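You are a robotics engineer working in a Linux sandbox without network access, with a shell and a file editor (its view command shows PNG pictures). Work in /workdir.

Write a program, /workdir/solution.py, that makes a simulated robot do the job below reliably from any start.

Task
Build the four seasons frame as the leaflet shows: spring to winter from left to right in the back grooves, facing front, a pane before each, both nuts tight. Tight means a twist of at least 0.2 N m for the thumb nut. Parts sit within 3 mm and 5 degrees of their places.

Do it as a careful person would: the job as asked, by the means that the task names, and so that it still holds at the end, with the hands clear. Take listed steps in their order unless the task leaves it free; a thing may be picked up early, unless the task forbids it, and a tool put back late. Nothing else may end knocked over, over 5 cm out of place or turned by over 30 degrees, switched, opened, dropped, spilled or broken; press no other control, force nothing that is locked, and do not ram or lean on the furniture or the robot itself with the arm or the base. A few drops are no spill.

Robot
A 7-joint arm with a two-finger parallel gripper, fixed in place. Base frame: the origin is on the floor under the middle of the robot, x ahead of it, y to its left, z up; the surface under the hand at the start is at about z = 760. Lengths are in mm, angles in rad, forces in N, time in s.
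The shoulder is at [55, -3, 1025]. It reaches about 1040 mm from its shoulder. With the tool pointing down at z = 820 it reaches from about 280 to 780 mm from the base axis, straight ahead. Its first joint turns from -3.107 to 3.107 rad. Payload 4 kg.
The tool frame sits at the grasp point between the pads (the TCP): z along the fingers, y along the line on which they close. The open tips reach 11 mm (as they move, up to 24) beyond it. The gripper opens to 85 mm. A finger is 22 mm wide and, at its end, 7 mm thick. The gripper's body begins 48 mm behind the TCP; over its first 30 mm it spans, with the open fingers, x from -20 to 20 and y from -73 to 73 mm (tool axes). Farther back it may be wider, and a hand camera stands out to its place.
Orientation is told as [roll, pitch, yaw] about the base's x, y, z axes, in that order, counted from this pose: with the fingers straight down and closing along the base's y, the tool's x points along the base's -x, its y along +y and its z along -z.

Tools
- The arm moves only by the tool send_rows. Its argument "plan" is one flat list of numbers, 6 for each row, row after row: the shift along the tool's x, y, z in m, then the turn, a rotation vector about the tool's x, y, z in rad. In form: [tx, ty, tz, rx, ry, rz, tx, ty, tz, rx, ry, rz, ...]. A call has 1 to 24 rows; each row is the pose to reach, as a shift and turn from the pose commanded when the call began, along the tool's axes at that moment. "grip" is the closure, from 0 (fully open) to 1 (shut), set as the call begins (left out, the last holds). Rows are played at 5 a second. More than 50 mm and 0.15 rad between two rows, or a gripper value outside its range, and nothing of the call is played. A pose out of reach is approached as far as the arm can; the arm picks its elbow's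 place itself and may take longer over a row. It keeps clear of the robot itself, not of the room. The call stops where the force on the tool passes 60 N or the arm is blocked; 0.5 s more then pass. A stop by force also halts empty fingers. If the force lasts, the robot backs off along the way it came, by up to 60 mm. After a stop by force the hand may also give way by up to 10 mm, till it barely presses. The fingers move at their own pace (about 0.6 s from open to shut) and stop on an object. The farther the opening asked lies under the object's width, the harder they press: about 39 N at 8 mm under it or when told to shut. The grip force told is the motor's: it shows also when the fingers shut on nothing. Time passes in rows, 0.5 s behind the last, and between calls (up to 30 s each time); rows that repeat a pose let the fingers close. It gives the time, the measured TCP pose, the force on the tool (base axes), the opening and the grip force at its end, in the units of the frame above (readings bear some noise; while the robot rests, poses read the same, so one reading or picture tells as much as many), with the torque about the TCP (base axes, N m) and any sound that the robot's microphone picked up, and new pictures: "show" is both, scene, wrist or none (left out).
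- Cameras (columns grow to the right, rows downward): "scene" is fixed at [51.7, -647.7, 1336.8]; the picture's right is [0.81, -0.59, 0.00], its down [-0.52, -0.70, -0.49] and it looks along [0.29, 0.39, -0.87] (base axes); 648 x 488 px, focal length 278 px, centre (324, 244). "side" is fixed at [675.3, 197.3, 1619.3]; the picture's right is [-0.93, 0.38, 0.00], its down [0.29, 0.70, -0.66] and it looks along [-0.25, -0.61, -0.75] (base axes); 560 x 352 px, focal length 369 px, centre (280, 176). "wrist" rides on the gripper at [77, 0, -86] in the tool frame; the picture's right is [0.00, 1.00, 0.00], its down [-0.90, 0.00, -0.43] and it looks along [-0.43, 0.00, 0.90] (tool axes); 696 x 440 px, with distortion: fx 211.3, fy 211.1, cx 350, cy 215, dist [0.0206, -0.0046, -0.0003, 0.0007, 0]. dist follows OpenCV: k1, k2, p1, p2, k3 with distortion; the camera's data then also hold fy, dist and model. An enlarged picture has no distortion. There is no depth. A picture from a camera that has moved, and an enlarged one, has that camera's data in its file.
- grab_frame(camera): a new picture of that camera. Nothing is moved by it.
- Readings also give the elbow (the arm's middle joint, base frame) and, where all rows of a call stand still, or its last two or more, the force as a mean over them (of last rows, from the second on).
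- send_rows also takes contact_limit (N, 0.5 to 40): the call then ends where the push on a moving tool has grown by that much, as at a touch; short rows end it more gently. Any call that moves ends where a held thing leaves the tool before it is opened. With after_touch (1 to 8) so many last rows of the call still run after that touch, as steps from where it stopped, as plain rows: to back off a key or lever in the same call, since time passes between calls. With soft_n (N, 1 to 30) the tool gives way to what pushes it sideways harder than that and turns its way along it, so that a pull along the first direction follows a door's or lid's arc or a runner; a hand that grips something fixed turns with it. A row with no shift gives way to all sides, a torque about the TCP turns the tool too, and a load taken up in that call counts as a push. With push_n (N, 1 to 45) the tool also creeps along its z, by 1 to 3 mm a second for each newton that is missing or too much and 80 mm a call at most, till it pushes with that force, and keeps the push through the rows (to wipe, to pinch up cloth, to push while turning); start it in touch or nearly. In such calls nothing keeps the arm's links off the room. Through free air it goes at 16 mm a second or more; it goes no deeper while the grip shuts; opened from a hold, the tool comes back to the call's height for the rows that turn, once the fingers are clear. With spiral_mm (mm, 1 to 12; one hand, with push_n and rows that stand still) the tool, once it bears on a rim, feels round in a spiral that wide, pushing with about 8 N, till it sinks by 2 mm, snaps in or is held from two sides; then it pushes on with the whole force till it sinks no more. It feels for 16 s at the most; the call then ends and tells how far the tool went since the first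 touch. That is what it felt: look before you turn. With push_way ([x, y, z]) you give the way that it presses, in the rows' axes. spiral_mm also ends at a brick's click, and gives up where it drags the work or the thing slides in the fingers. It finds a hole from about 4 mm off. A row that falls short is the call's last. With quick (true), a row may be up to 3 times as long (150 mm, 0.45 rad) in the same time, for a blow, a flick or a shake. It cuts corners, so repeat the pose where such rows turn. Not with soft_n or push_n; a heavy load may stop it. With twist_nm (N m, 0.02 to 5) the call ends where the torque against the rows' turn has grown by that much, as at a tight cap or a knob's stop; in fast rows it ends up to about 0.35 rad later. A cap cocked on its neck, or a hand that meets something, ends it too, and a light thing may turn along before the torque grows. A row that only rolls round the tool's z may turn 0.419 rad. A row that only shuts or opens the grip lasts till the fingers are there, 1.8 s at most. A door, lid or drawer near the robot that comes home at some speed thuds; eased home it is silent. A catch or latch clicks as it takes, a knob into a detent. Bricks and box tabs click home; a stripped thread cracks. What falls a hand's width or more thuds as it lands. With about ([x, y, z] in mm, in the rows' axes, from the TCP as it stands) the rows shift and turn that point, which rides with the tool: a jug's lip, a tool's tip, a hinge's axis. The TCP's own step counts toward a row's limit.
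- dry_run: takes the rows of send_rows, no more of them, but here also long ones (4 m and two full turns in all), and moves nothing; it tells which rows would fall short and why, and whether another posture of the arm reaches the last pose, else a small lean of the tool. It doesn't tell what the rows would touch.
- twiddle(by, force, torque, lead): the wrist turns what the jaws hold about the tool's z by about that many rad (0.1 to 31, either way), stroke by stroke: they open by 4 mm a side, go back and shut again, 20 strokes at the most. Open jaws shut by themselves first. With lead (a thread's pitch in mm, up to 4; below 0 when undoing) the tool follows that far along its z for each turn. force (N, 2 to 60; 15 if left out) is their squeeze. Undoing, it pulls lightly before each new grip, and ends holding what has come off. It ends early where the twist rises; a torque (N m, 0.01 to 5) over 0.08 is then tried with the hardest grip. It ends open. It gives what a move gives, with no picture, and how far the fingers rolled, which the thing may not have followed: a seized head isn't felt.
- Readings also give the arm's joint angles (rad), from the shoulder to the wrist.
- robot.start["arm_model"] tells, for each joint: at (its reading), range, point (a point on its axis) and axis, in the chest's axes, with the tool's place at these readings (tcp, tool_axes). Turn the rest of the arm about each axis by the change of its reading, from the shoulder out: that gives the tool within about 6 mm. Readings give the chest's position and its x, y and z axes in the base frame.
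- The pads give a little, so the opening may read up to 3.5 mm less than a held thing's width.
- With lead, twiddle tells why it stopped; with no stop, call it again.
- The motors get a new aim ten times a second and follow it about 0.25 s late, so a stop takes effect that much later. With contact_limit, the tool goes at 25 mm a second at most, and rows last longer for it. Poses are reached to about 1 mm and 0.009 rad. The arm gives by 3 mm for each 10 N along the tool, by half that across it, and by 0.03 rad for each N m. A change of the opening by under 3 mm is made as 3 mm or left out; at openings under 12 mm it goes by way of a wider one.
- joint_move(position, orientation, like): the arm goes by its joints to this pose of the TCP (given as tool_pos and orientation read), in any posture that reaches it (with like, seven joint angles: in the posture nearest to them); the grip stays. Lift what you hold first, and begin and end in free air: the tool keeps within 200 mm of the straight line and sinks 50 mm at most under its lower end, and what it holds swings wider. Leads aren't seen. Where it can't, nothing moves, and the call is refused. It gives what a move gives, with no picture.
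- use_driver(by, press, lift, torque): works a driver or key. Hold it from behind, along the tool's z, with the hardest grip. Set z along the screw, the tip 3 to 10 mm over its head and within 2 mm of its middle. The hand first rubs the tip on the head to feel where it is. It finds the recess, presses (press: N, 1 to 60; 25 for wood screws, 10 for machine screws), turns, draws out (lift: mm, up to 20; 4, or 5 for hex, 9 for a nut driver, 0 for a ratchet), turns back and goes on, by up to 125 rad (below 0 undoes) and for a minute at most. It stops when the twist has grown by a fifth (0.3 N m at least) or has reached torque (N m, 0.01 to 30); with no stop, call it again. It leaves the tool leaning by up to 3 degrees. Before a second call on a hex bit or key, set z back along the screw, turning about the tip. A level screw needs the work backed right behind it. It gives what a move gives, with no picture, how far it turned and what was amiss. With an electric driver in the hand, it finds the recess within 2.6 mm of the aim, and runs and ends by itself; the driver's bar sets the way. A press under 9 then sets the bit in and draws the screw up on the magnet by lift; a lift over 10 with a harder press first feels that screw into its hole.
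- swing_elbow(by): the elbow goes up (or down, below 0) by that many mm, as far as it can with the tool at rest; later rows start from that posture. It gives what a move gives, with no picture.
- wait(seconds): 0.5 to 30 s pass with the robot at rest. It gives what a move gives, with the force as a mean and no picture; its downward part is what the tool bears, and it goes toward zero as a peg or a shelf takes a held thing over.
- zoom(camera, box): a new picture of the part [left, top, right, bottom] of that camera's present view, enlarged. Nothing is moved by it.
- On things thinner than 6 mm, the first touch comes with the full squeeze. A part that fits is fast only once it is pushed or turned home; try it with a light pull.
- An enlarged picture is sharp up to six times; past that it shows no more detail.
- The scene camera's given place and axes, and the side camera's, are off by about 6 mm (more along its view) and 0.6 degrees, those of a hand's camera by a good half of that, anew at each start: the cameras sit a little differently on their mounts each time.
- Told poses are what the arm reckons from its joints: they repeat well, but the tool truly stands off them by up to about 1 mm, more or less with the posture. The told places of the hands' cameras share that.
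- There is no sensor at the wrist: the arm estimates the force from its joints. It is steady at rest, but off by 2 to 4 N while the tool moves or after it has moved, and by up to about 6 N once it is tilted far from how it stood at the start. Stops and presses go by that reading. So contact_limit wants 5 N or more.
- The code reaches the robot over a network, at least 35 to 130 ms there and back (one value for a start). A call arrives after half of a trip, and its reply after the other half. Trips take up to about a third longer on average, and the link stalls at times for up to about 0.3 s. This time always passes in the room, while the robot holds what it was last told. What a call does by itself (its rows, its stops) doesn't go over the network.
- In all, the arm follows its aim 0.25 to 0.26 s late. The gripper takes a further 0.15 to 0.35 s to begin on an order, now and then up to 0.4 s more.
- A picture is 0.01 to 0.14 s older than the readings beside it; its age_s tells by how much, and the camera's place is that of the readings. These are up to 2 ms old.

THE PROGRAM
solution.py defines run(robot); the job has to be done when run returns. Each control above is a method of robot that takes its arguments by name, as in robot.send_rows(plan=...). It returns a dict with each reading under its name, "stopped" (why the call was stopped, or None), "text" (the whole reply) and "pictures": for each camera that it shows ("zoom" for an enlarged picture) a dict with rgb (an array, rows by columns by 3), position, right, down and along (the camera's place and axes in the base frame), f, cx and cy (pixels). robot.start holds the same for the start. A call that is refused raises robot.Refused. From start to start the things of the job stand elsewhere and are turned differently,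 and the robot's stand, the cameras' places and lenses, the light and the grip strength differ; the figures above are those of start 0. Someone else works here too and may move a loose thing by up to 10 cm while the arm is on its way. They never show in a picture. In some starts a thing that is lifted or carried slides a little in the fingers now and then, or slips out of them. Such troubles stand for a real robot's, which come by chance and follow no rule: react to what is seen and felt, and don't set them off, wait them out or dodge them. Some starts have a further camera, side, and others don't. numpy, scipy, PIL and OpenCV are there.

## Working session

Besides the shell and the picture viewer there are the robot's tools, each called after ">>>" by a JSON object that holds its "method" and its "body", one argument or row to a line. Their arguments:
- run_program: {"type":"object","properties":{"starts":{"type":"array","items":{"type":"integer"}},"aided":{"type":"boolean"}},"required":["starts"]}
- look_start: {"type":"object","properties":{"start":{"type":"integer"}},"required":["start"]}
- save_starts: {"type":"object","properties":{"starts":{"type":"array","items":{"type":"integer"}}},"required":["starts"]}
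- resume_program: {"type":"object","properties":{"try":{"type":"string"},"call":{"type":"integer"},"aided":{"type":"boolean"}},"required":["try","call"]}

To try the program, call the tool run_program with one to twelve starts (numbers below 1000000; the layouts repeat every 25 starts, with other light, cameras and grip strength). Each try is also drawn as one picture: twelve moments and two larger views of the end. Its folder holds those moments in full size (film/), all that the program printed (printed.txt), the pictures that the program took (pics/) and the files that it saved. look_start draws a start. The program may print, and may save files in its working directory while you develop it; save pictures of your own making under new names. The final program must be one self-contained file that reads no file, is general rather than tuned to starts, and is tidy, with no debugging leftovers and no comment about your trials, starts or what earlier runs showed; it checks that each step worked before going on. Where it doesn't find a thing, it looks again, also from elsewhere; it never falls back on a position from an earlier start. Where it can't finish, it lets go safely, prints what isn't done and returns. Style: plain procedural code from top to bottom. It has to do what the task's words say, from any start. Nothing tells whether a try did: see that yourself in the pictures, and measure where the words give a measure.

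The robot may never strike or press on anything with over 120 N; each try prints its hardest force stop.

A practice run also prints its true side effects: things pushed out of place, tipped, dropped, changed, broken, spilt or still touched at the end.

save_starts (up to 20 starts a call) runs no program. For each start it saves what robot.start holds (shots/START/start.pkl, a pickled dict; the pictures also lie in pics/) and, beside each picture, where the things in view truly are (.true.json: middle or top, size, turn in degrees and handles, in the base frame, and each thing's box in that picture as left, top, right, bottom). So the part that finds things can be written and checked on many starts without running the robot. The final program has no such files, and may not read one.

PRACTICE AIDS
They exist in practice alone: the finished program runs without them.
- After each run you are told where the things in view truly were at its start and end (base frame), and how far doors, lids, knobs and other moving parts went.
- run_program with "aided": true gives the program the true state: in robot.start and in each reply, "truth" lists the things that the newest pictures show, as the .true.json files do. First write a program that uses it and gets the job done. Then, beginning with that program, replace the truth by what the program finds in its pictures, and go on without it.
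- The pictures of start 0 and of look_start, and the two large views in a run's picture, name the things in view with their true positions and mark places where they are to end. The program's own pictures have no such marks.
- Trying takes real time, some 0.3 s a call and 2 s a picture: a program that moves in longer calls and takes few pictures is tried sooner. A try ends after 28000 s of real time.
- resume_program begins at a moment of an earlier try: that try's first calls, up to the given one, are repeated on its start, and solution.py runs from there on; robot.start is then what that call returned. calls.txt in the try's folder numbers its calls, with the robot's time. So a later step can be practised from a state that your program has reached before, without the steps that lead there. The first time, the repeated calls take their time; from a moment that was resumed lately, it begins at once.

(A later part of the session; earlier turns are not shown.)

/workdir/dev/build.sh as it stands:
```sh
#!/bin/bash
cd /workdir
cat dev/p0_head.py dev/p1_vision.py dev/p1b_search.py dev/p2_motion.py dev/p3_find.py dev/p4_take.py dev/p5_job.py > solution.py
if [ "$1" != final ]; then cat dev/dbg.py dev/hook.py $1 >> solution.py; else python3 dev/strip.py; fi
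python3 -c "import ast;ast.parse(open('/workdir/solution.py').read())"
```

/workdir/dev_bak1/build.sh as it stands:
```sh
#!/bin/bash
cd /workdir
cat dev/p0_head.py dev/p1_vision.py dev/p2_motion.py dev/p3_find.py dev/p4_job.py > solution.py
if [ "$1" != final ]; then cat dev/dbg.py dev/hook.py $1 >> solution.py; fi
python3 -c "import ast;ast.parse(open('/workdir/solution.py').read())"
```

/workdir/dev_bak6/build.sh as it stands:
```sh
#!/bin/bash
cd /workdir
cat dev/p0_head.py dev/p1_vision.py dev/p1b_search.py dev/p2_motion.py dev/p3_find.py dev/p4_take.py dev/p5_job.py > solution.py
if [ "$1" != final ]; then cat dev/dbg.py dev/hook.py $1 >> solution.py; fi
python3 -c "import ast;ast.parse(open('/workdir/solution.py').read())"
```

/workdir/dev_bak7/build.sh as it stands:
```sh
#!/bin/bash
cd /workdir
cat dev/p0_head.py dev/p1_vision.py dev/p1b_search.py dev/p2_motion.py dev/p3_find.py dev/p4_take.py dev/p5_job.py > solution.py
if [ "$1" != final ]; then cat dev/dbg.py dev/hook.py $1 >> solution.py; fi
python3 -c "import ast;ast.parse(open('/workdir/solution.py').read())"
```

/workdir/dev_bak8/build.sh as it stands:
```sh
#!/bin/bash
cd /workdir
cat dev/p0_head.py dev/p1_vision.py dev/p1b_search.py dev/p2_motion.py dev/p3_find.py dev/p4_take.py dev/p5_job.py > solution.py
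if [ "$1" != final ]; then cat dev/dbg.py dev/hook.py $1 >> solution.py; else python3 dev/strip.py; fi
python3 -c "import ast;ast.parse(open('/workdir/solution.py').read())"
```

```bash
cd /workdir && grep -h "# seated" runs/039_*/log.txt | grep -i rail | head -30
```

```text
  # seated [-0.013  0.019 -1.334 -0.001  0.004 -0.002] ('top rail', array([-0.9,  0.5,  0. ]), -135.0, 180) 
  # seated [-0.142  0.131 -1.545 -0.     0.002  0.   ] ('top rail', array([0.1, 0.5, 0. ]), 45.0, 180) 
  # seated [ 0.61  -0.724 -0.358 -0.001 -0.001 -0.   ] ('top rail', array([ 0.5, -1. ,  0. ]), -135.0, 180) 
  # seated [ 0.189 -0.358 -0.376 -0.001  0.002 -0.001] ('top rail', array([-0.3, -0.7,  0. ]), -135.0, 180) 
  # seated [ 0.376  0.297 -0.937  0.001  0.001 -0.005] ('top rail', array([-0.,  0.,  0.]), -135.0, 0) 
  # seated [-0.108  0.557 -0.221  0.001  0.002 -0.   ] ('top rail', array([-1.6,  0.1,  0. ]), -135.0, 180) 
  # seated [ 0.672  0.273 -1.197  0.     0.001 -0.002] ('top rail', array([-0.4, -0.1,  0. ]), -135.0, 180) 
  # seated [ 0.6    0.585 -0.227 -0.     0.006 -0.001] ('top rail', array([-0.3,  0.5,  0. ]), -135.0, 0) 
  # seated [ 0.473 -0.742 -0.586  0.     0.004  0.002] ('top rail', array([ 0.5, -0.5,  0. ]), 45.0, 0) 
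```

```bash
cd /workdir && bash dev/build.sh final && cp solution.py final_041.py && python -c "import ast;ast.parse(open('solution.py').read())" && grep -n "truth\|open(\|pickle\|debug" solution.py | head
```

```text
unused top-level: []
circle unused set() undefined set() shadows {'y'}
uprights unused set() undefined set() shadows {'y'}
with_grips unused set() undefined set() shadows {'y'}
base_model unused set() undefined set() shadows {'y'}
post_board_model unused set() undefined set() shadows {'y'}
plate_board_model unused set() undefined set() shadows {'y'}
kit_parts unused set() undefined set() shadows {'y'}
hand_balls unused set() undefined set() shadows {'y'}
search_around unused set() undefined set() shadows {'y'}
find_loose unused set() undefined set() shadows {'y'}
find_nut unused set() undefined set() shadows {'y'}
plan_shove unused set() undefined set() shadows {'y'}
lay_nut_flat unused set() undefined set() shadows {'y'}
insert_plate unused set() undefined set() shadows {'y'}
lines 2006 longest 120 over 120: 0
```

>>> {"method": "run_program", "body": {
  "starts": [1024,1025,1026,1027,1028,1029,1030,1031,1032,1033,1034,1035]
}}

```text
start 1024: the program ran to its end; ended at 999 s after 402 calls; force stops 0; side effects: none; picture: runs/041_start1024/film.png
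truly, at the start (base frame, mm): frame post middle [334.0, -526.0, 821.0], turned -137.0 degrees; frame post middle [381.0, -575.0, 821.0], turned -137.0 degrees; frame post middle [427.0, -625.0, 821.0], turned -137.0 degrees; spring picture middle [673.0, -255.0, 811.0], turned -139.0 degrees; clear pane middle [659.0, -92.0, 811.0], turned -139.0 degrees; summer picture middle [586.0, -155.0, 811.0], turned -139.0 degrees; clear pane middle [702.0, -142.0, 811.0], turned -139.0 degrees; autumn picture middle [717.0, -304.0, 811.0], turned -139.0 degrees; clear pane middle [746.0, -191.0, 811.0], turned -139.0 degrees; winter picture middle [630.0, -205.0, 811.0], turned -139.0 degrees; clear pane middle [789.0, -241.0, 811.0], turned -139.0 degrees; top rail middle [274.0, -623.0, 781.0], turned -47.0 degrees; thumb nut middle [291.0, -479.0, 774.0], turned 177.0 degrees; thumb nut middle [247.0, -501.0, 774.0], turned -137.0 degrees
truly, at the end (base frame, mm): frame post middle [551.0, -355.0, 817.0], turned -134.0 degrees; frame post middle [506.0, -400.0, 817.0], turned -135.0 degrees; frame post middle [461.0, -445.0, 817.0], turned -135.0 degrees; spring picture middle [577.0, -336.0, 823.0], turned -135.0 degrees; clear pane middle [435.0, -464.0, 823.0], turned -136.0 degrees; summer picture middle [532.0, -381.0, 823.0], turned -134.0 degrees; clear pane middle [480.0, -419.0, 823.0], turned -135.0 degrees; autumn picture middle [487.0, -426.0, 823.0], turned -135.0 degrees; clear pane middle [525.0, -375.0, 823.0], turned -135.0 degrees; winter picture middle [442.0, -471.0, 823.0], turned -136.0 degrees; clear pane middle [570.0, -330.0, 823.0], turned -135.0 degrees; top rail middle [506.0, -401.0, 873.0], turned -135.0 degrees; thumb nut middle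 [597.0, -309.0, 884.0], turned 88.0 degrees; thumb nut middle [415.0, -491.0, 884.0], turned 137.0 degrees; frame base middle [506.0, -400.0, 824.0], turned -135.0 degrees
The frame is built and both nuts are tight.

start 1025: the program ran to its end; ended at 1057 s after 431 calls; force stops 0; side effects: none; picture: runs/041_start1025/film.png
truly, at the start (base frame, mm): frame post middle [260.0, -594.0, 821.0], turned -126.0 degrees; frame post middle [315.0, -634.0, 821.0], turned -126.0 degrees; frame post middle [370.0, -674.0, 821.0], turned -126.0 degrees; spring picture middle [655.0, -279.0, 811.0], turned -137.0 degrees; clear pane middle [636.0, -116.0, 811.0], turned -137.0 degrees; summer picture middle [565.0, -182.0, 811.0], turned -137.0 degrees; clear pane middle [681.0, -165.0, 811.0], turned -137.0 degrees; autumn picture middle [699.0, -327.0, 811.0], turned -137.0 degrees; clear pane middle [725.0, -214.0, 811.0], turned -137.0 degrees; winter picture middle [610.0, -230.0, 811.0], turned -137.0 degrees; clear pane middle [770.0, -262.0, 811.0], turned -137.0 degrees; top rail middle [219.0, -701.0, 781.0], turned -36.0 degrees; thumb nut middle [234.0, -513.0, 771.0], turned -8.0 degrees; thumb nut middle [203.0, -580.0, 774.0], turned 97.0 degrees; picture board middle [668.0, -223.0, 772.0], turned -137.0 degrees
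truly, at the end (base frame, mm): frame post middle [515.0, -390.0, 817.0], turned -136.0 degrees; frame post middle [470.0, -435.0, 817.0], turned -135.0 degrees; frame post middle [425.0, -480.0, 817.0], turned -135.0 degrees; spring picture middle [541.0, -371.0, 823.0], turned -135.0 degrees; clear pane middle [399.0, -499.0, 823.0], turned -135.0 degrees; summer picture middle [496.0, -416.0, 823.0], turned -135.0 degrees; clear pane middle [445.0, -454.0, 823.0], turned -135.0 degrees; autumn picture middle [451.0, -461.0, 823.0], turned -135.0 degrees; clear pane middle [489.0, -410.0, 823.0], turned -135.0 degrees; winter picture middle [406.0, -506.0, 823.0], turned -135.0 degrees; clear pane middle [534.0, -364.0, 823.0], turned -135.0 degrees; top rail middle [471.0, -435.0, 873.0], turned -135.0 degrees; thumb nut middle [561.0, -344.0, 884.0], turned 136.0 degrees; thumb nut middle [379.0, -526.0, 884.0], turned 17.0 degrees; frame base middle [470.0, -435.0, 824.0], turned -135.0 degrees
The frame is built and both nuts are tight.

start 1026: the program ran to its end; ended at 1088 s after 410 calls; force stops 0; side effects: none; picture: runs/041_start1026/film.png
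truly, at the start (base frame, mm): frame post middle [156.0, -629.0, 821.0], turned -129.0 degrees; frame post middle [209.0, -671.0, 821.0], turned -129.0 degrees; frame post middle [262.0, -714.0, 821.0], turned -129.0 degrees; spring picture middle [563.0, -344.0, 811.0], turned -136.0 degrees; clear pane middle [542.0, -182.0, 811.0], turned -136.0 degrees; summer picture middle [472.0, -249.0, 811.0], turned -136.0 degrees; clear pane middle [587.0, -230.0, 811.0], turned -136.0 degrees; autumn picture middle [609.0, -392.0, 811.0], turned -136.0 degrees; clear pane middle [633.0, -278.0, 811.0], turned -136.0 degrees; winter picture middle [518.0, -296.0, 811.0], turned -136.0 degrees; clear pane middle [678.0, -326.0, 811.0], turned -136.0 degrees; top rail middle [111.0, -733.0, 781.0], turned -39.0 degrees; thumb nut middle [105.0, -568.0, 774.0], turned -129.0 degrees; thumb nut middle [66.0, -617.0, 774.0], turned -129.0 degrees; picture board middle [576.0, -288.0, 772.0], turned -136.0 degrees
truly, at the end (base frame, mm): frame post middle [409.0, -426.0, 817.0], turned -136.0 degrees; frame post middle [364.0, -470.0, 817.0], turned -135.0 degrees; frame post middle [319.0, -515.0, 817.0], turned -134.0 degrees; spring picture middle [435.0, -406.0, 823.0], turned -135.0 degrees; clear pane middle [293.0, -534.0, 823.0], turned -135.0 degrees; summer picture middle [390.0, -452.0, 823.0], turned -135.0 degrees; clear pane middle [337.0, -489.0, 823.0], turned -135.0 degrees; autumn picture middle [345.0, -496.0, 823.0], turned -135.0 degrees; clear pane middle [383.0, -444.0, 823.0], turned -135.0 degrees; winter picture middle [299.0, -541.0, 823.0], turned -135.0 degrees; clear pane middle [428.0, -400.0, 823.0], turned -135.0 degrees; top rail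 middle [364.0, -470.0, 873.0], turned -135.0 degrees; thumb nut middle [455.0, -380.0, 884.0], turned -165.0 degrees; thumb nut middle [273.0, -561.0, 884.0], turned 162.0 degrees; frame base middle [364.0, -470.0, 824.0], turned -135.0 degrees
The frame is built and both nuts are tight.

start 1027: the program ran to its end; ended at 1634 s after 464 calls; force stops 0; side effects: none; picture: runs/041_start1027/film.png
truly, at the start (base frame, mm): frame post middle [286.0, -458.0, 821.0], turned -139.0 degrees; frame post middle [330.0, -509.0, 821.0], turned -139.0 degrees; frame post middle [374.0, -561.0, 821.0], turned -139.0 degrees; spring picture middle [653.0, -133.0, 811.0], turned -132.0 degrees; clear pane middle [620.0, 26.0, 811.0], turned -132.0 degrees; summer picture middle [555.0, -45.0, 811.0], turned -132.0 degrees; clear pane middle [669.0, -18.0, 811.0], turned -132.0 degrees; autumn picture middle [702.0, -178.0, 811.0], turned -132.0 degrees; clear pane middle [718.0, -62.0, 811.0], turned -132.0 degrees; winter picture middle [604.0, -89.0, 811.0], turned -132.0 degrees; clear pane middle [766.0, -107.0, 811.0], turned -132.0 degrees; top rail middle [221.0, -552.0, 781.0], turned -49.0 degrees; thumb nut middle [235.0, -406.0, 774.0], turned -17.0 degrees; thumb nut middle [199.0, -429.0, 774.0], turned -139.0 degrees; picture board middle [662.0, -76.0, 772.0], turned -132.0 degrees
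truly, at the end (base frame, mm): frame post middle [515.0, -250.0, 817.0], turned -135.0 degrees; frame post middle [470.0, -295.0, 817.0], turned -134.0 degrees; frame post middle [425.0, -339.0, 817.0], turned -135.0 degrees; spring picture middle [542.0, -232.0, 823.0], turned -135.0 degrees; clear pane middle [399.0, -358.0, 823.0], turned -135.0 degrees; summer picture middle [496.0, -275.0, 823.0], turned -136.0 degrees; clear pane middle [444.0, -314.0, 823.0], turned -136.0 degrees; autumn picture middle [452.0, -320.0, 823.0], turned -135.0 degrees; clear pane middle [489.0, -269.0, 823.0], turned -136.0 degrees; winter picture middle [406.0, -366.0, 823.0], turned -135.0 degrees; clear pane middle [534.0, -225.0, 823.0], turned -136.0 degrees; top rail middle [470.0, -295.0, 873.0], turned -136.0 degrees; thumb nut middle [562.0, -204.0, 884.0], turned -118.0 degrees; thumb nut middle [378.0, -385.0, 884.0], turned -179.0 degrees; frame base middle [470.0, -295.0, 824.0], turned -135.0 degrees
The frame is built and both nuts are tight.

start 1028: the program ran to its end; ended at 1025 s after 411 calls; force stops 0; side effects: none; picture: runs/041_start1028/film.png
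truly, at the start (base frame, mm): frame post middle [306.0, -555.0, 821.0], turned -123.0 degrees; frame post middle [363.0, -592.0, 821.0], turned -123.0 degrees; frame post middle [420.0, -629.0, 821.0], turned -123.0 degrees; spring picture middle [671.0, -255.0, 811.0], turned -136.0 degrees; clear pane middle [647.0, -94.0, 811.0], turned -136.0 degrees; summer picture middle [578.0, -161.0, 811.0], turned -136.0 degrees; clear pane middle [693.0, -141.0, 811.0], turned -136.0 degrees; autumn picture middle [717.0, -302.0, 811.0], turned -136.0 degrees; clear pane middle [739.0, -188.0, 811.0], turned -136.0 degrees; winter picture middle [624.0, -208.0, 811.0], turned -136.0 degrees; clear pane middle [785.0, -235.0, 811.0], turned -136.0 degrees; top rail middle [272.0, -664.0, 781.0], turned -33.0 degrees; thumb nut middle [248.0, -501.0, 774.0], turned -123.0 degrees; thumb nut middle [215.0, -553.0, 774.0], turned -123.0 degrees
truly, at the end (base frame, mm): frame post middle [550.0, -355.0, 817.0], turned -135.0 degrees; frame post middle [505.0, -400.0, 817.0], turned -135.0 degrees; frame post middle [461.0, -444.0, 817.0], turned -135.0 degrees; spring picture middle [577.0, -336.0, 823.0], turned -135.0 degrees; clear pane middle [434.0, -464.0, 823.0], turned -135.0 degrees; summer picture middle [530.0, -381.0, 823.0], turned -135.0 degrees; clear pane middle [479.0, -418.0, 823.0], turned -135.0 degrees; autumn picture middle [487.0, -425.0, 823.0], turned -135.0 degrees; clear pane middle [524.0, -374.0, 823.0], turned -135.0 degrees; winter picture middle [442.0, -470.0, 823.0], turned -135.0 degrees; clear pane middle [569.0, -330.0, 823.0], turned -136.0 degrees; top rail middle [505.0, -399.0, 873.0], turned -135.0 degrees; thumb nut middle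 [597.0, -309.0, 884.0], turned 145.0 degrees; thumb nut middle [414.0, -491.0, 884.0], turned 157.0 degrees; frame base middle [506.0, -400.0, 824.0], turned -135.0 degrees
The frame is built and both nuts are tight.

start 1029: the program ran to its end; ended at 1105 s after 418 calls; force stops 0; side effects: none; picture: runs/041_start1029/film.png
truly, at the start (base frame, mm): frame post middle [179.0, -606.0, 821.0], turned -132.0 degrees; frame post middle [230.0, -651.0, 821.0], turned -132.0 degrees; frame post middle [280.0, -697.0, 821.0], turned -132.0 degrees; spring picture middle [551.0, -328.0, 811.0], turned -128.0 degrees; clear pane middle [506.0, -171.0, 811.0], turned -128.0 degrees; summer picture middle [447.0, -246.0, 811.0], turned -128.0 degrees; clear pane middle [558.0, -211.0, 811.0], turned -128.0 degrees; autumn picture middle [603.0, -368.0, 811.0], turned -128.0 degrees; clear pane middle [610.0, -252.0, 811.0], turned -128.0 degrees; winter picture middle [499.0, -287.0, 811.0], turned -128.0 degrees; clear pane middle [662.0, -293.0, 811.0], turned -128.0 degrees; top rail middle [128.0, -708.0, 781.0], turned -42.0 degrees; thumb nut middle [152.0, -539.0, 774.0], turned 10.0 degrees; thumb nut middle [89.0, -589.0, 774.0], turned -132.0 degrees; frame base middle [364.0, -470.0, 824.0], turned -135.0 degrees; picture board middle [556.0, -270.0, 772.0], turned -128.0 degrees
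truly, at the end (base frame, mm): frame post middle [409.0, -426.0, 817.0], turned -136.0 degrees; frame post middle [364.0, -471.0, 817.0], turned -136.0 degrees; frame post middle [319.0, -515.0, 817.0], turned -134.0 degrees; spring picture middle [435.0, -407.0, 823.0], turned -135.0 degrees; clear pane middle [292.0, -534.0, 823.0], turned -135.0 degrees; summer picture middle [390.0, -453.0, 823.0], turned -135.0 degrees; clear pane middle [338.0, -489.0, 823.0], turned -136.0 degrees; autumn picture middle [345.0, -496.0, 823.0], turned -136.0 degrees; clear pane middle [383.0, -445.0, 823.0], turned -136.0 degrees; winter picture middle [300.0, -541.0, 823.0], turned -135.0 degrees; clear pane middle [429.0, -400.0, 823.0], turned -134.0 degrees; top rail middle [364.0, -470.0, 873.0], turned -135.0 degrees; thumb nut middle [455.0, -380.0, 884.0], turned -70.0 degrees; thumb nut middle [273.0, -561.0, 884.0], turned 157.0 degrees; frame base middle [364.0, -471.0, 824.0], turned -135.0 degrees
The frame is built and both nuts are tight.

start 1030: the program ran to its end; ended at 1101 s after 419 calls; force stops 0; side effects: none; picture: runs/041_start1030/film.png
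truly, at the start (base frame, mm): frame post middle [219.0, -564.0, 821.0], turned -135.0 degrees; frame post middle [267.0, -612.0, 821.0], turned -135.0 degrees; frame post middle [315.0, -659.0, 821.0], turned -135.0 degrees; spring picture middle [580.0, -276.0, 811.0], turned -130.0 degrees; clear pane middle [540.0, -118.0, 811.0], turned -130.0 degrees; summer picture middle [479.0, -192.0, 811.0], turned -130.0 degrees; clear pane middle [591.0, -160.0, 811.0], turned -130.0 degrees; autumn picture middle [631.0, -318.0, 811.0], turned -130.0 degrees; clear pane middle [642.0, -202.0, 811.0], turned -130.0 degrees; winter picture middle [530.0, -234.0, 811.0], turned -130.0 degrees; clear pane middle [692.0, -245.0, 811.0], turned -130.0 degrees; top rail middle [163.0, -663.0, 781.0], turned -45.0 degrees; thumb nut middle [182.0, -505.0, 774.0], turned -71.0 degrees; thumb nut middle [152.0, -540.0, 774.0], turned -144.0 degrees; picture board middle [586.0, -219.0, 772.0], turned -130.0 degrees; frame base middle [399.0, -435.0, 824.0], turned -135.0 degrees
truly, at the end (base frame, mm): frame post middle [445.0, -390.0, 817.0], turned -136.0 degrees; frame post middle [400.0, -435.0, 817.0], turned -136.0 degrees; frame post middle [355.0, -480.0, 817.0], turned -134.0 degrees; spring picture middle [471.0, -371.0, 823.0], turned -135.0 degrees; clear pane middle [329.0, -499.0, 823.0], turned -134.0 degrees; summer picture middle [426.0, -416.0, 823.0], turned -135.0 degrees; clear pane middle [374.0, -454.0, 823.0], turned -136.0 degrees; autumn picture middle [381.0, -460.0, 823.0], turned -136.0 degrees; clear pane middle [419.0, -409.0, 823.0], turned -136.0 degrees; winter picture middle [335.0, -506.0, 823.0], turned -134.0 degrees; clear pane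 middle [464.0, -364.0, 823.0], turned -134.0 degrees; top rail middle [400.0, -435.0, 873.0], turned -135.0 degrees; thumb nut middle [491.0, -344.0, 884.0], turned -146.0 degrees; thumb nut middle [308.0, -526.0, 884.0], turned 145.0 degrees; frame base middle [400.0, -435.0, 824.0], turned -135.0 degrees
The frame is built and both nuts are tight.

start 1031: the program ran to its end; ended at 1166 s after 449 calls; force stops 0; side effects: none; picture: runs/041_start1031/film.png
truly, at the start (base frame, mm): frame post middle [273.0, -546.0, 821.0], turned -133.0 degrees; frame post middle [323.0, -593.0, 821.0], turned -133.0 degrees; frame post middle [372.0, -639.0, 821.0], turned -133.0 degrees; spring picture middle [631.0, -265.0, 811.0], turned -132.0 degrees; clear pane middle [598.0, -105.0, 811.0], turned -132.0 degrees; summer picture middle [533.0, -176.0, 811.0], turned -132.0 degrees; clear pane middle [647.0, -149.0, 811.0], turned -132.0 degrees; autumn picture middle [679.0, -309.0, 811.0], turned -132.0 degrees; clear pane middle [696.0, -194.0, 811.0], turned -132.0 degrees; winter picture middle [582.0, -220.0, 811.0], turned -132.0 degrees; clear pane middle [744.0, -238.0, 811.0], turned -132.0 degrees; top rail middle [219.0, -646.0, 781.0], turned -43.0 degrees; thumb nut middle [240.0, -444.0, 772.0], turned 150.0 degrees; thumb nut middle [169.0, -512.0, 774.0], turned -167.0 degrees; picture board middle [640.0, -208.0, 772.0], turned -132.0 degrees
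truly, at the end (base frame, mm): frame post middle [479.0, -355.0, 817.0], turned -134.0 degrees; frame post middle [434.0, -400.0, 817.0], turned -135.0 degrees; frame post middle [390.0, -445.0, 817.0], turned -135.0 degrees; spring picture middle [505.0, -335.0, 823.0], turned -135.0 degrees; clear pane middle [363.0, -464.0, 823.0], turned -135.0 degrees; summer picture middle [461.0, -381.0, 823.0], turned -135.0 degrees; clear pane middle [409.0, -418.0, 823.0], turned -135.0 degrees; autumn picture middle [416.0, -426.0, 823.0], turned -135.0 degrees; clear pane middle [454.0, -374.0, 823.0], turned -134.0 degrees; winter picture middle [370.0, -471.0, 823.0], turned -135.0 degrees; clear pane middle [498.0, -329.0, 823.0], turned -135.0 degrees; top rail middle [434.0, -399.0, 873.0], turned -135.0 degrees; thumb nut middle [526.0, -309.0, 884.0], turned 5.0 degrees; thumb nut middle [343.0, -491.0, 884.0], turned 117.0 degrees; frame base middle [434.0, -400.0, 824.0], turned -135.0 degrees
Setback: a picture slipped out of the fingers
The frame is built and both nuts are tight.

start 1032: the program ran to its end; ended at 1103 s after 414 calls; force stops 0; side effects: none; picture: runs/041_start1032/film.png
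truly, at the start (base frame, mm): frame post middle [263.0, -482.0, 821.0], turned -141.0 degrees; frame post middle [306.0, -535.0, 821.0], turned -141.0 degrees; frame post middle [349.0, -588.0, 821.0], turned -141.0 degrees; spring picture middle [617.0, -180.0, 811.0], turned -142.0 degrees; clear pane middle [611.0, -17.0, 811.0], turned -142.0 degrees; summer picture middle [535.0, -76.0, 811.0], turned -142.0 degrees; clear pane middle [652.0, -68.0, 811.0], turned -142.0 degrees; autumn picture middle [659.0, -231.0, 811.0], turned -142.0 degrees; clear pane middle [693.0, -120.0, 811.0], turned -142.0 degrees; winter picture middle [576.0, -128.0, 811.0], turned -142.0 degrees; clear pane middle [734.0, -172.0, 811.0], turned -142.0 degrees; top rail middle [197.0, -575.0, 781.0], turned -51.0 degrees; thumb nut middle [247.0, -396.0, 774.0], turned 62.0 degrees; thumb nut middle [178.0, -451.0, 774.0], turned -141.0 degrees; frame base middle [435.0, -329.0, 824.0], turned -135.0 degrees; frame post board middle [240.0, -540.0, 772.0], turned -141.0 degrees
truly, at the end (base frame, mm): frame post middle [480.0, -285.0, 817.0], turned -136.0 degrees; frame post middle [435.0, -330.0, 817.0], turned -135.0 degrees; frame post middle [390.0, -374.0, 817.0], turned -135.0 degrees; spring picture middle [505.0, -266.0, 823.0], turned -135.0 degrees; clear pane middle [364.0, -393.0, 823.0], turned -136.0 degrees; summer picture middle [460.0, -312.0, 823.0], turned -135.0 degrees; clear pane middle [409.0, -348.0, 823.0], turned -135.0 degrees; autumn picture middle [416.0, -356.0, 823.0], turned -135.0 degrees; clear pane middle [453.0, -304.0, 823.0], turned -135.0 degrees; winter picture middle [371.0, -401.0, 823.0], turned -135.0 degrees; clear pane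 middle [499.0, -259.0, 823.0], turned -135.0 degrees; top rail middle [435.0, -330.0, 873.0], turned -135.0 degrees; thumb nut middle [526.0, -239.0, 884.0], turned -36.0 degrees; thumb nut middle [344.0, -421.0, 884.0], turned 130.0 degrees; frame base middle [435.0, -330.0, 824.0], turned -135.0 degrees
The frame is built and both nuts are tight.

start 1033: the program ran to its end; ended at 1493 s after 808 calls; force stops 0; side effects: none; picture: runs/041_start1033/film.png
truly, at the start (base frame, mm): frame post middle [199.0, -544.0, 821.0], turned -139.0 degrees; frame post middle [245.0, -595.0, 821.0], turned -139.0 degrees; frame post middle [290.0, -646.0, 821.0], turned -139.0 degrees; spring picture middle [550.0, -255.0, 811.0], turned -130.0 degrees; clear pane middle [510.0, -97.0, 811.0], turned -130.0 degrees; summer picture middle [448.0, -171.0, 811.0], turned -130.0 degrees; clear pane middle [560.0, -139.0, 811.0], turned -130.0 degrees; autumn picture middle [600.0, -297.0, 811.0], turned -130.0 degrees; clear pane middle [611.0, -181.0, 811.0], turned -130.0 degrees; winter picture middle [499.0, -213.0, 811.0], turned -130.0 degrees; clear pane middle [662.0, -224.0, 811.0], turned -130.0 degrees; top rail middle [137.0, -640.0, 781.0], turned -49.0 degrees; thumb nut middle [159.0, -476.0, 774.0], turned -139.0 degrees; thumb nut middle [113.0, -517.0, 774.0], turned -139.0 degrees; picture board middle [556.0, -198.0, 772.0], turned -130.0 degrees
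truly, at the end (base frame, mm): frame post middle [409.0, -355.0, 817.0], turned -135.0 degrees; frame post middle [365.0, -399.0, 817.0], turned -135.0 degrees; frame post middle [319.0, -444.0, 817.0], turned -135.0 degrees; spring picture middle [435.0, -336.0, 823.0], turned -135.0 degrees; clear pane middle [293.0, -463.0, 823.0], turned -135.0 degrees; summer picture middle [390.0, -380.0, 823.0], turned -135.0 degrees; clear pane middle [338.0, -419.0, 823.0], turned -136.0 degrees; autumn picture middle [346.0, -425.0, 823.0], turned -135.0 degrees; clear pane middle [383.0, -374.0, 823.0], turned -134.0 degrees; winter picture middle [301.0, -470.0, 823.0], turned -135.0 degrees; clear pane middle [428.0, -329.0, 823.0], turned -134.0 degrees; top rail middle [363.0, -397.0, 883.0], turned -134.0 degrees; thumb nut middle [159.0, -476.0, 774.0], turned -139.0 degrees; thumb nut middle [113.0, -517.0, 774.0], turned -139.0 degrees; frame base middle [364.0, -399.0, 824.0], turned -135.0 degrees; picture board middle [554.0, -197.0, 772.0], turned -130.0 degrees
Setback: the base is not where it was
Stopped: a rail could not be fitted
Not done: rail, nut, nut

start 1034: the program ran to its end; ended at 1140 s after 417 calls; force stops 0; side effects: none; picture: runs/041_start1034/film.png
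truly, at the start (base frame, mm): frame post middle [176.0, -522.0, 821.0], turned -125.0 degrees; frame post middle [232.0, -561.0, 821.0], turned -125.0 degrees; frame post middle [287.0, -601.0, 821.0], turned -125.0 degrees; spring picture middle [584.0, -220.0, 811.0], turned -129.0 degrees; clear pane middle [541.0, -63.0, 811.0], turned -129.0 degrees; summer picture middle [481.0, -138.0, 811.0], turned -129.0 degrees; clear pane middle [592.0, -104.0, 811.0], turned -129.0 degrees; autumn picture middle [636.0, -261.0, 811.0], turned -129.0 degrees; clear pane middle [644.0, -145.0, 811.0], turned -129.0 degrees; winter picture middle [532.0, -179.0, 811.0], turned -129.0 degrees; clear pane middle [696.0, -186.0, 811.0], turned -129.0 degrees; top rail middle [137.0, -630.0, 781.0], turned -35.0 degrees; thumb nut middle [121.0, -465.0, 774.0], turned -125.0 degrees; thumb nut middle [85.0, -516.0, 774.0], turned -125.0 degrees; frame post board middle [169.0, -585.0, 772.0], turned -125.0 degrees; frame base middle [399.0, -364.0, 824.0], turned -135.0 degrees
truly, at the end (base frame, mm): frame post middle [444.0, -320.0, 817.0], turned -136.0 degrees; frame post middle [399.0, -364.0, 817.0], turned -135.0 degrees; frame post middle [354.0, -409.0, 817.0], turned -135.0 degrees; spring picture middle [471.0, -300.0, 823.0], turned -135.0 degrees; clear pane middle [328.0, -428.0, 823.0], turned -135.0 degrees; summer picture middle [424.0, -346.0, 823.0], turned -135.0 degrees; clear pane middle [373.0, -383.0, 823.0], turned -135.0 degrees; autumn picture middle [380.0, -390.0, 823.0], turned -135.0 degrees; clear pane middle [419.0, -338.0, 823.0], turned -135.0 degrees; winter picture middle [336.0, -435.0, 823.0], turned -135.0 degrees; clear pane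 middle [464.0, -293.0, 823.0], turned -135.0 degrees; top rail middle [399.0, -365.0, 873.0], turned -135.0 degrees; thumb nut middle [490.0, -273.0, 884.0], turned 165.0 degrees; thumb nut middle [308.0, -455.0, 884.0], turned -171.0 degrees; frame base middle [399.0, -364.0, 824.0], turned -135.0 degrees
The frame is built and both nuts are tight.

start 1035: the program ran to its end; ended at 1131 s after 441 calls; force stops 0; side effects: none; picture: runs/041_start1035/film.png
truly, at the start (base frame, mm): frame post middle [248.0, -561.0, 821.0], turned -126.0 degrees; frame post middle [303.0, -600.0, 821.0], turned -126.0 degrees; frame post middle [358.0, -640.0, 821.0], turned -126.0 degrees; spring picture middle [622.0, -242.0, 811.0], turned -137.0 degrees; clear pane middle [601.0, -80.0, 811.0], turned -137.0 degrees; summer picture middle [532.0, -146.0, 811.0], turned -137.0 degrees; clear pane middle [647.0, -128.0, 811.0], turned -137.0 degrees; autumn picture middle [668.0, -290.0, 811.0], turned -137.0 degrees; clear pane middle [692.0, -176.0, 811.0], turned -137.0 degrees; winter picture middle [577.0, -194.0, 811.0], turned -137.0 degrees; clear pane middle [737.0, -224.0, 811.0], turned -137.0 degrees; top rail middle [208.0, -668.0, 781.0], turned -36.0 degrees; thumb nut middle [176.0, -496.0, 774.0], turned -54.0 degrees; thumb nut middle [131.0, -528.0, 774.0], turned 129.0 degrees; picture board middle [635.0, -186.0, 772.0], turned -137.0 degrees
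truly, at the end (base frame, mm): frame post middle [479.0, -356.0, 817.0], turned -135.0 degrees; frame post middle [435.0, -400.0, 817.0], turned -136.0 degrees; frame post middle [390.0, -445.0, 817.0], turned -135.0 degrees; spring picture middle [506.0, -336.0, 823.0], turned -134.0 degrees; clear pane middle [364.0, -464.0, 823.0], turned -135.0 degrees; summer picture middle [461.0, -381.0, 823.0], turned -135.0 degrees; clear pane middle [409.0, -419.0, 823.0], turned -135.0 degrees; autumn picture middle [416.0, -426.0, 823.0], turned -136.0 degrees; clear pane middle [454.0, -374.0, 823.0], turned -135.0 degrees; winter picture middle [370.0, -471.0, 823.0], turned -135.0 degrees; clear pane middle [498.0, -330.0, 823.0], turned -135.0 degrees; top rail middle [434.0, -400.0, 873.0], turned -135.0 degrees; thumb nut middle [526.0, -309.0, 884.0], turned -142.0 degrees; thumb nut middle [343.0, -491.0, 884.0], turned 57.0 degrees; frame base middle [435.0, -400.0, 824.0], turned -135.0 degrees
The frame is built and both nuts are tight.
```

View /workdir/runs/041_start1033/film.png

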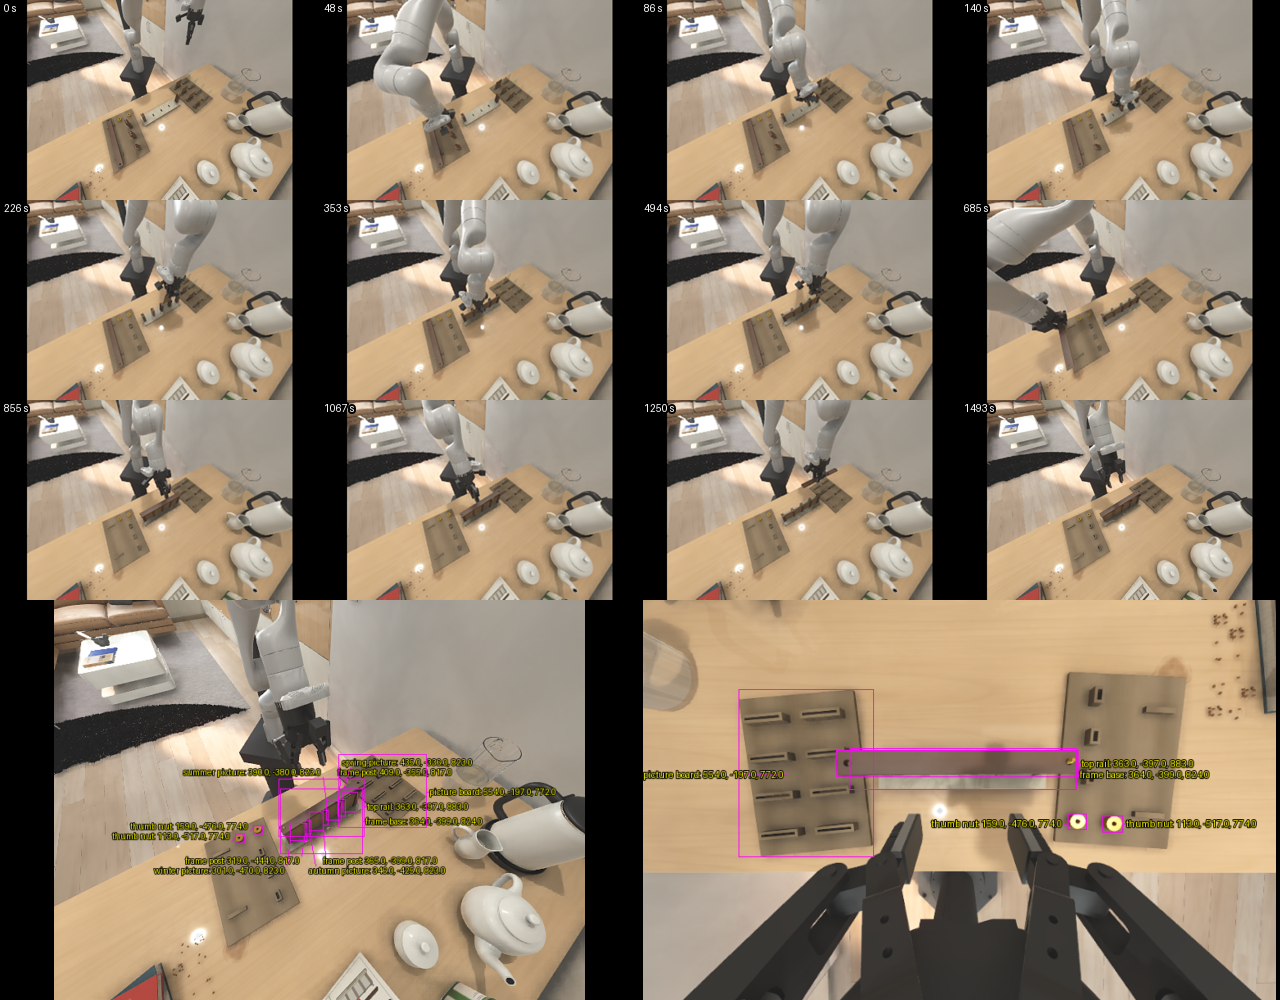

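```bash
cd /workdir; ls runs/041_start1033 | head; ls runs/041_start1033/pics | wc -l; sed -n 330,420p runs/041_start1033/calls.txt | cut -c1-170
```

```text
calls.txt
film
film.png
pics
printed.txt
solution.py
410
330 525.6 s send_rows
331 530.5 s send_rows
332 530.6 s zoom
333 532.9 s send_rows
334 533.0 s zoom
335 533.2 s zoom
336 535.2 s send_rows
337 536.4 s send_rows
338 541.4 s send_rows
339 542.7 s send_rows
340 543.9 s send_rows
341 544.7 s send_rows
342 549.2 s send_rows
343 549.3 s zoom
344 551.6 s send_rows
345 551.7 s zoom
346 553.8 s send_rows
347 553.9 s zoom
348 556.2 s send_rows
349 556.3 s zoom
350 570.0 s send_rows
351 572.6 s send_rows
352 574.2 s send_rows
353 575.1 s send_rows
354 576.3 s send_rows
355 581.2 s send_rows
356 581.3 s zoom
357 585.9 s send_rows
358 586.9 s send_rows
359 588.1 s send_rows
360 588.3 s zoom
361 589.3 s send_rows
362 591.3 s send_rows
363 592.3 s send_rows
364 593.4 s send_rows
365 594.6 s send_rows
366 596.0 s send_rows
367 597.3 s send_rows
368 599.9 s send_rows
369 600.0 s zoom
370 602.1 s send_rows
371 602.2 s zoom
372 604.2 s send_rows
373 604.4 s zoom
374 615.6 s send_rows
375 618.2 s send_rows
376 619.5 s send_rows
377 620.7 s send_rows
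378 621.9 s send_rows
379 626.8 s send_rows
380 626.9 s zoom
381 629.1 s send_rows
382 629.2 s zoom
383 629.5 s zoom
384 631.4 s send_rows
385 632.6 s send_rows
386 637.7 s send_rows
387 639.5 s send_rows
388 640.8 s send_rows
389 641.6 s send_rows
390 646.0 s send_rows
391 646.1 s zoom
392 648.6 s send_rows
393 648.8 s zoom
394 650.8 s send_rows
395 650.9 s zoom
396 653.0 s send_rows
397 653.1 s zoom
398 668.6 s send_rows
399 671.3 s send_rows
400 672.3 s send_rows
401 673.1 s send_rows
402 674.4 s send_rows
403 679.8 s send_rows
404 685.2 s send_rows
405 686.5 s send_rows
406 686.6 s zoom
407 691.5 s send_rows
408 692.5 s send_rows
409 693.8 s send_rows
410 693.9 s zoom
411 696.2 s send_rows
412 698.2 s send_rows
413 699.9 s send_rows
414 701.1 s send_rows
415 702.4 s send_rows
416 708.4 s send_rows
417 709.6 s send_rows
418 709.8 s zoom
419 711.8 s send_rows
420 711.9 s zoom
```

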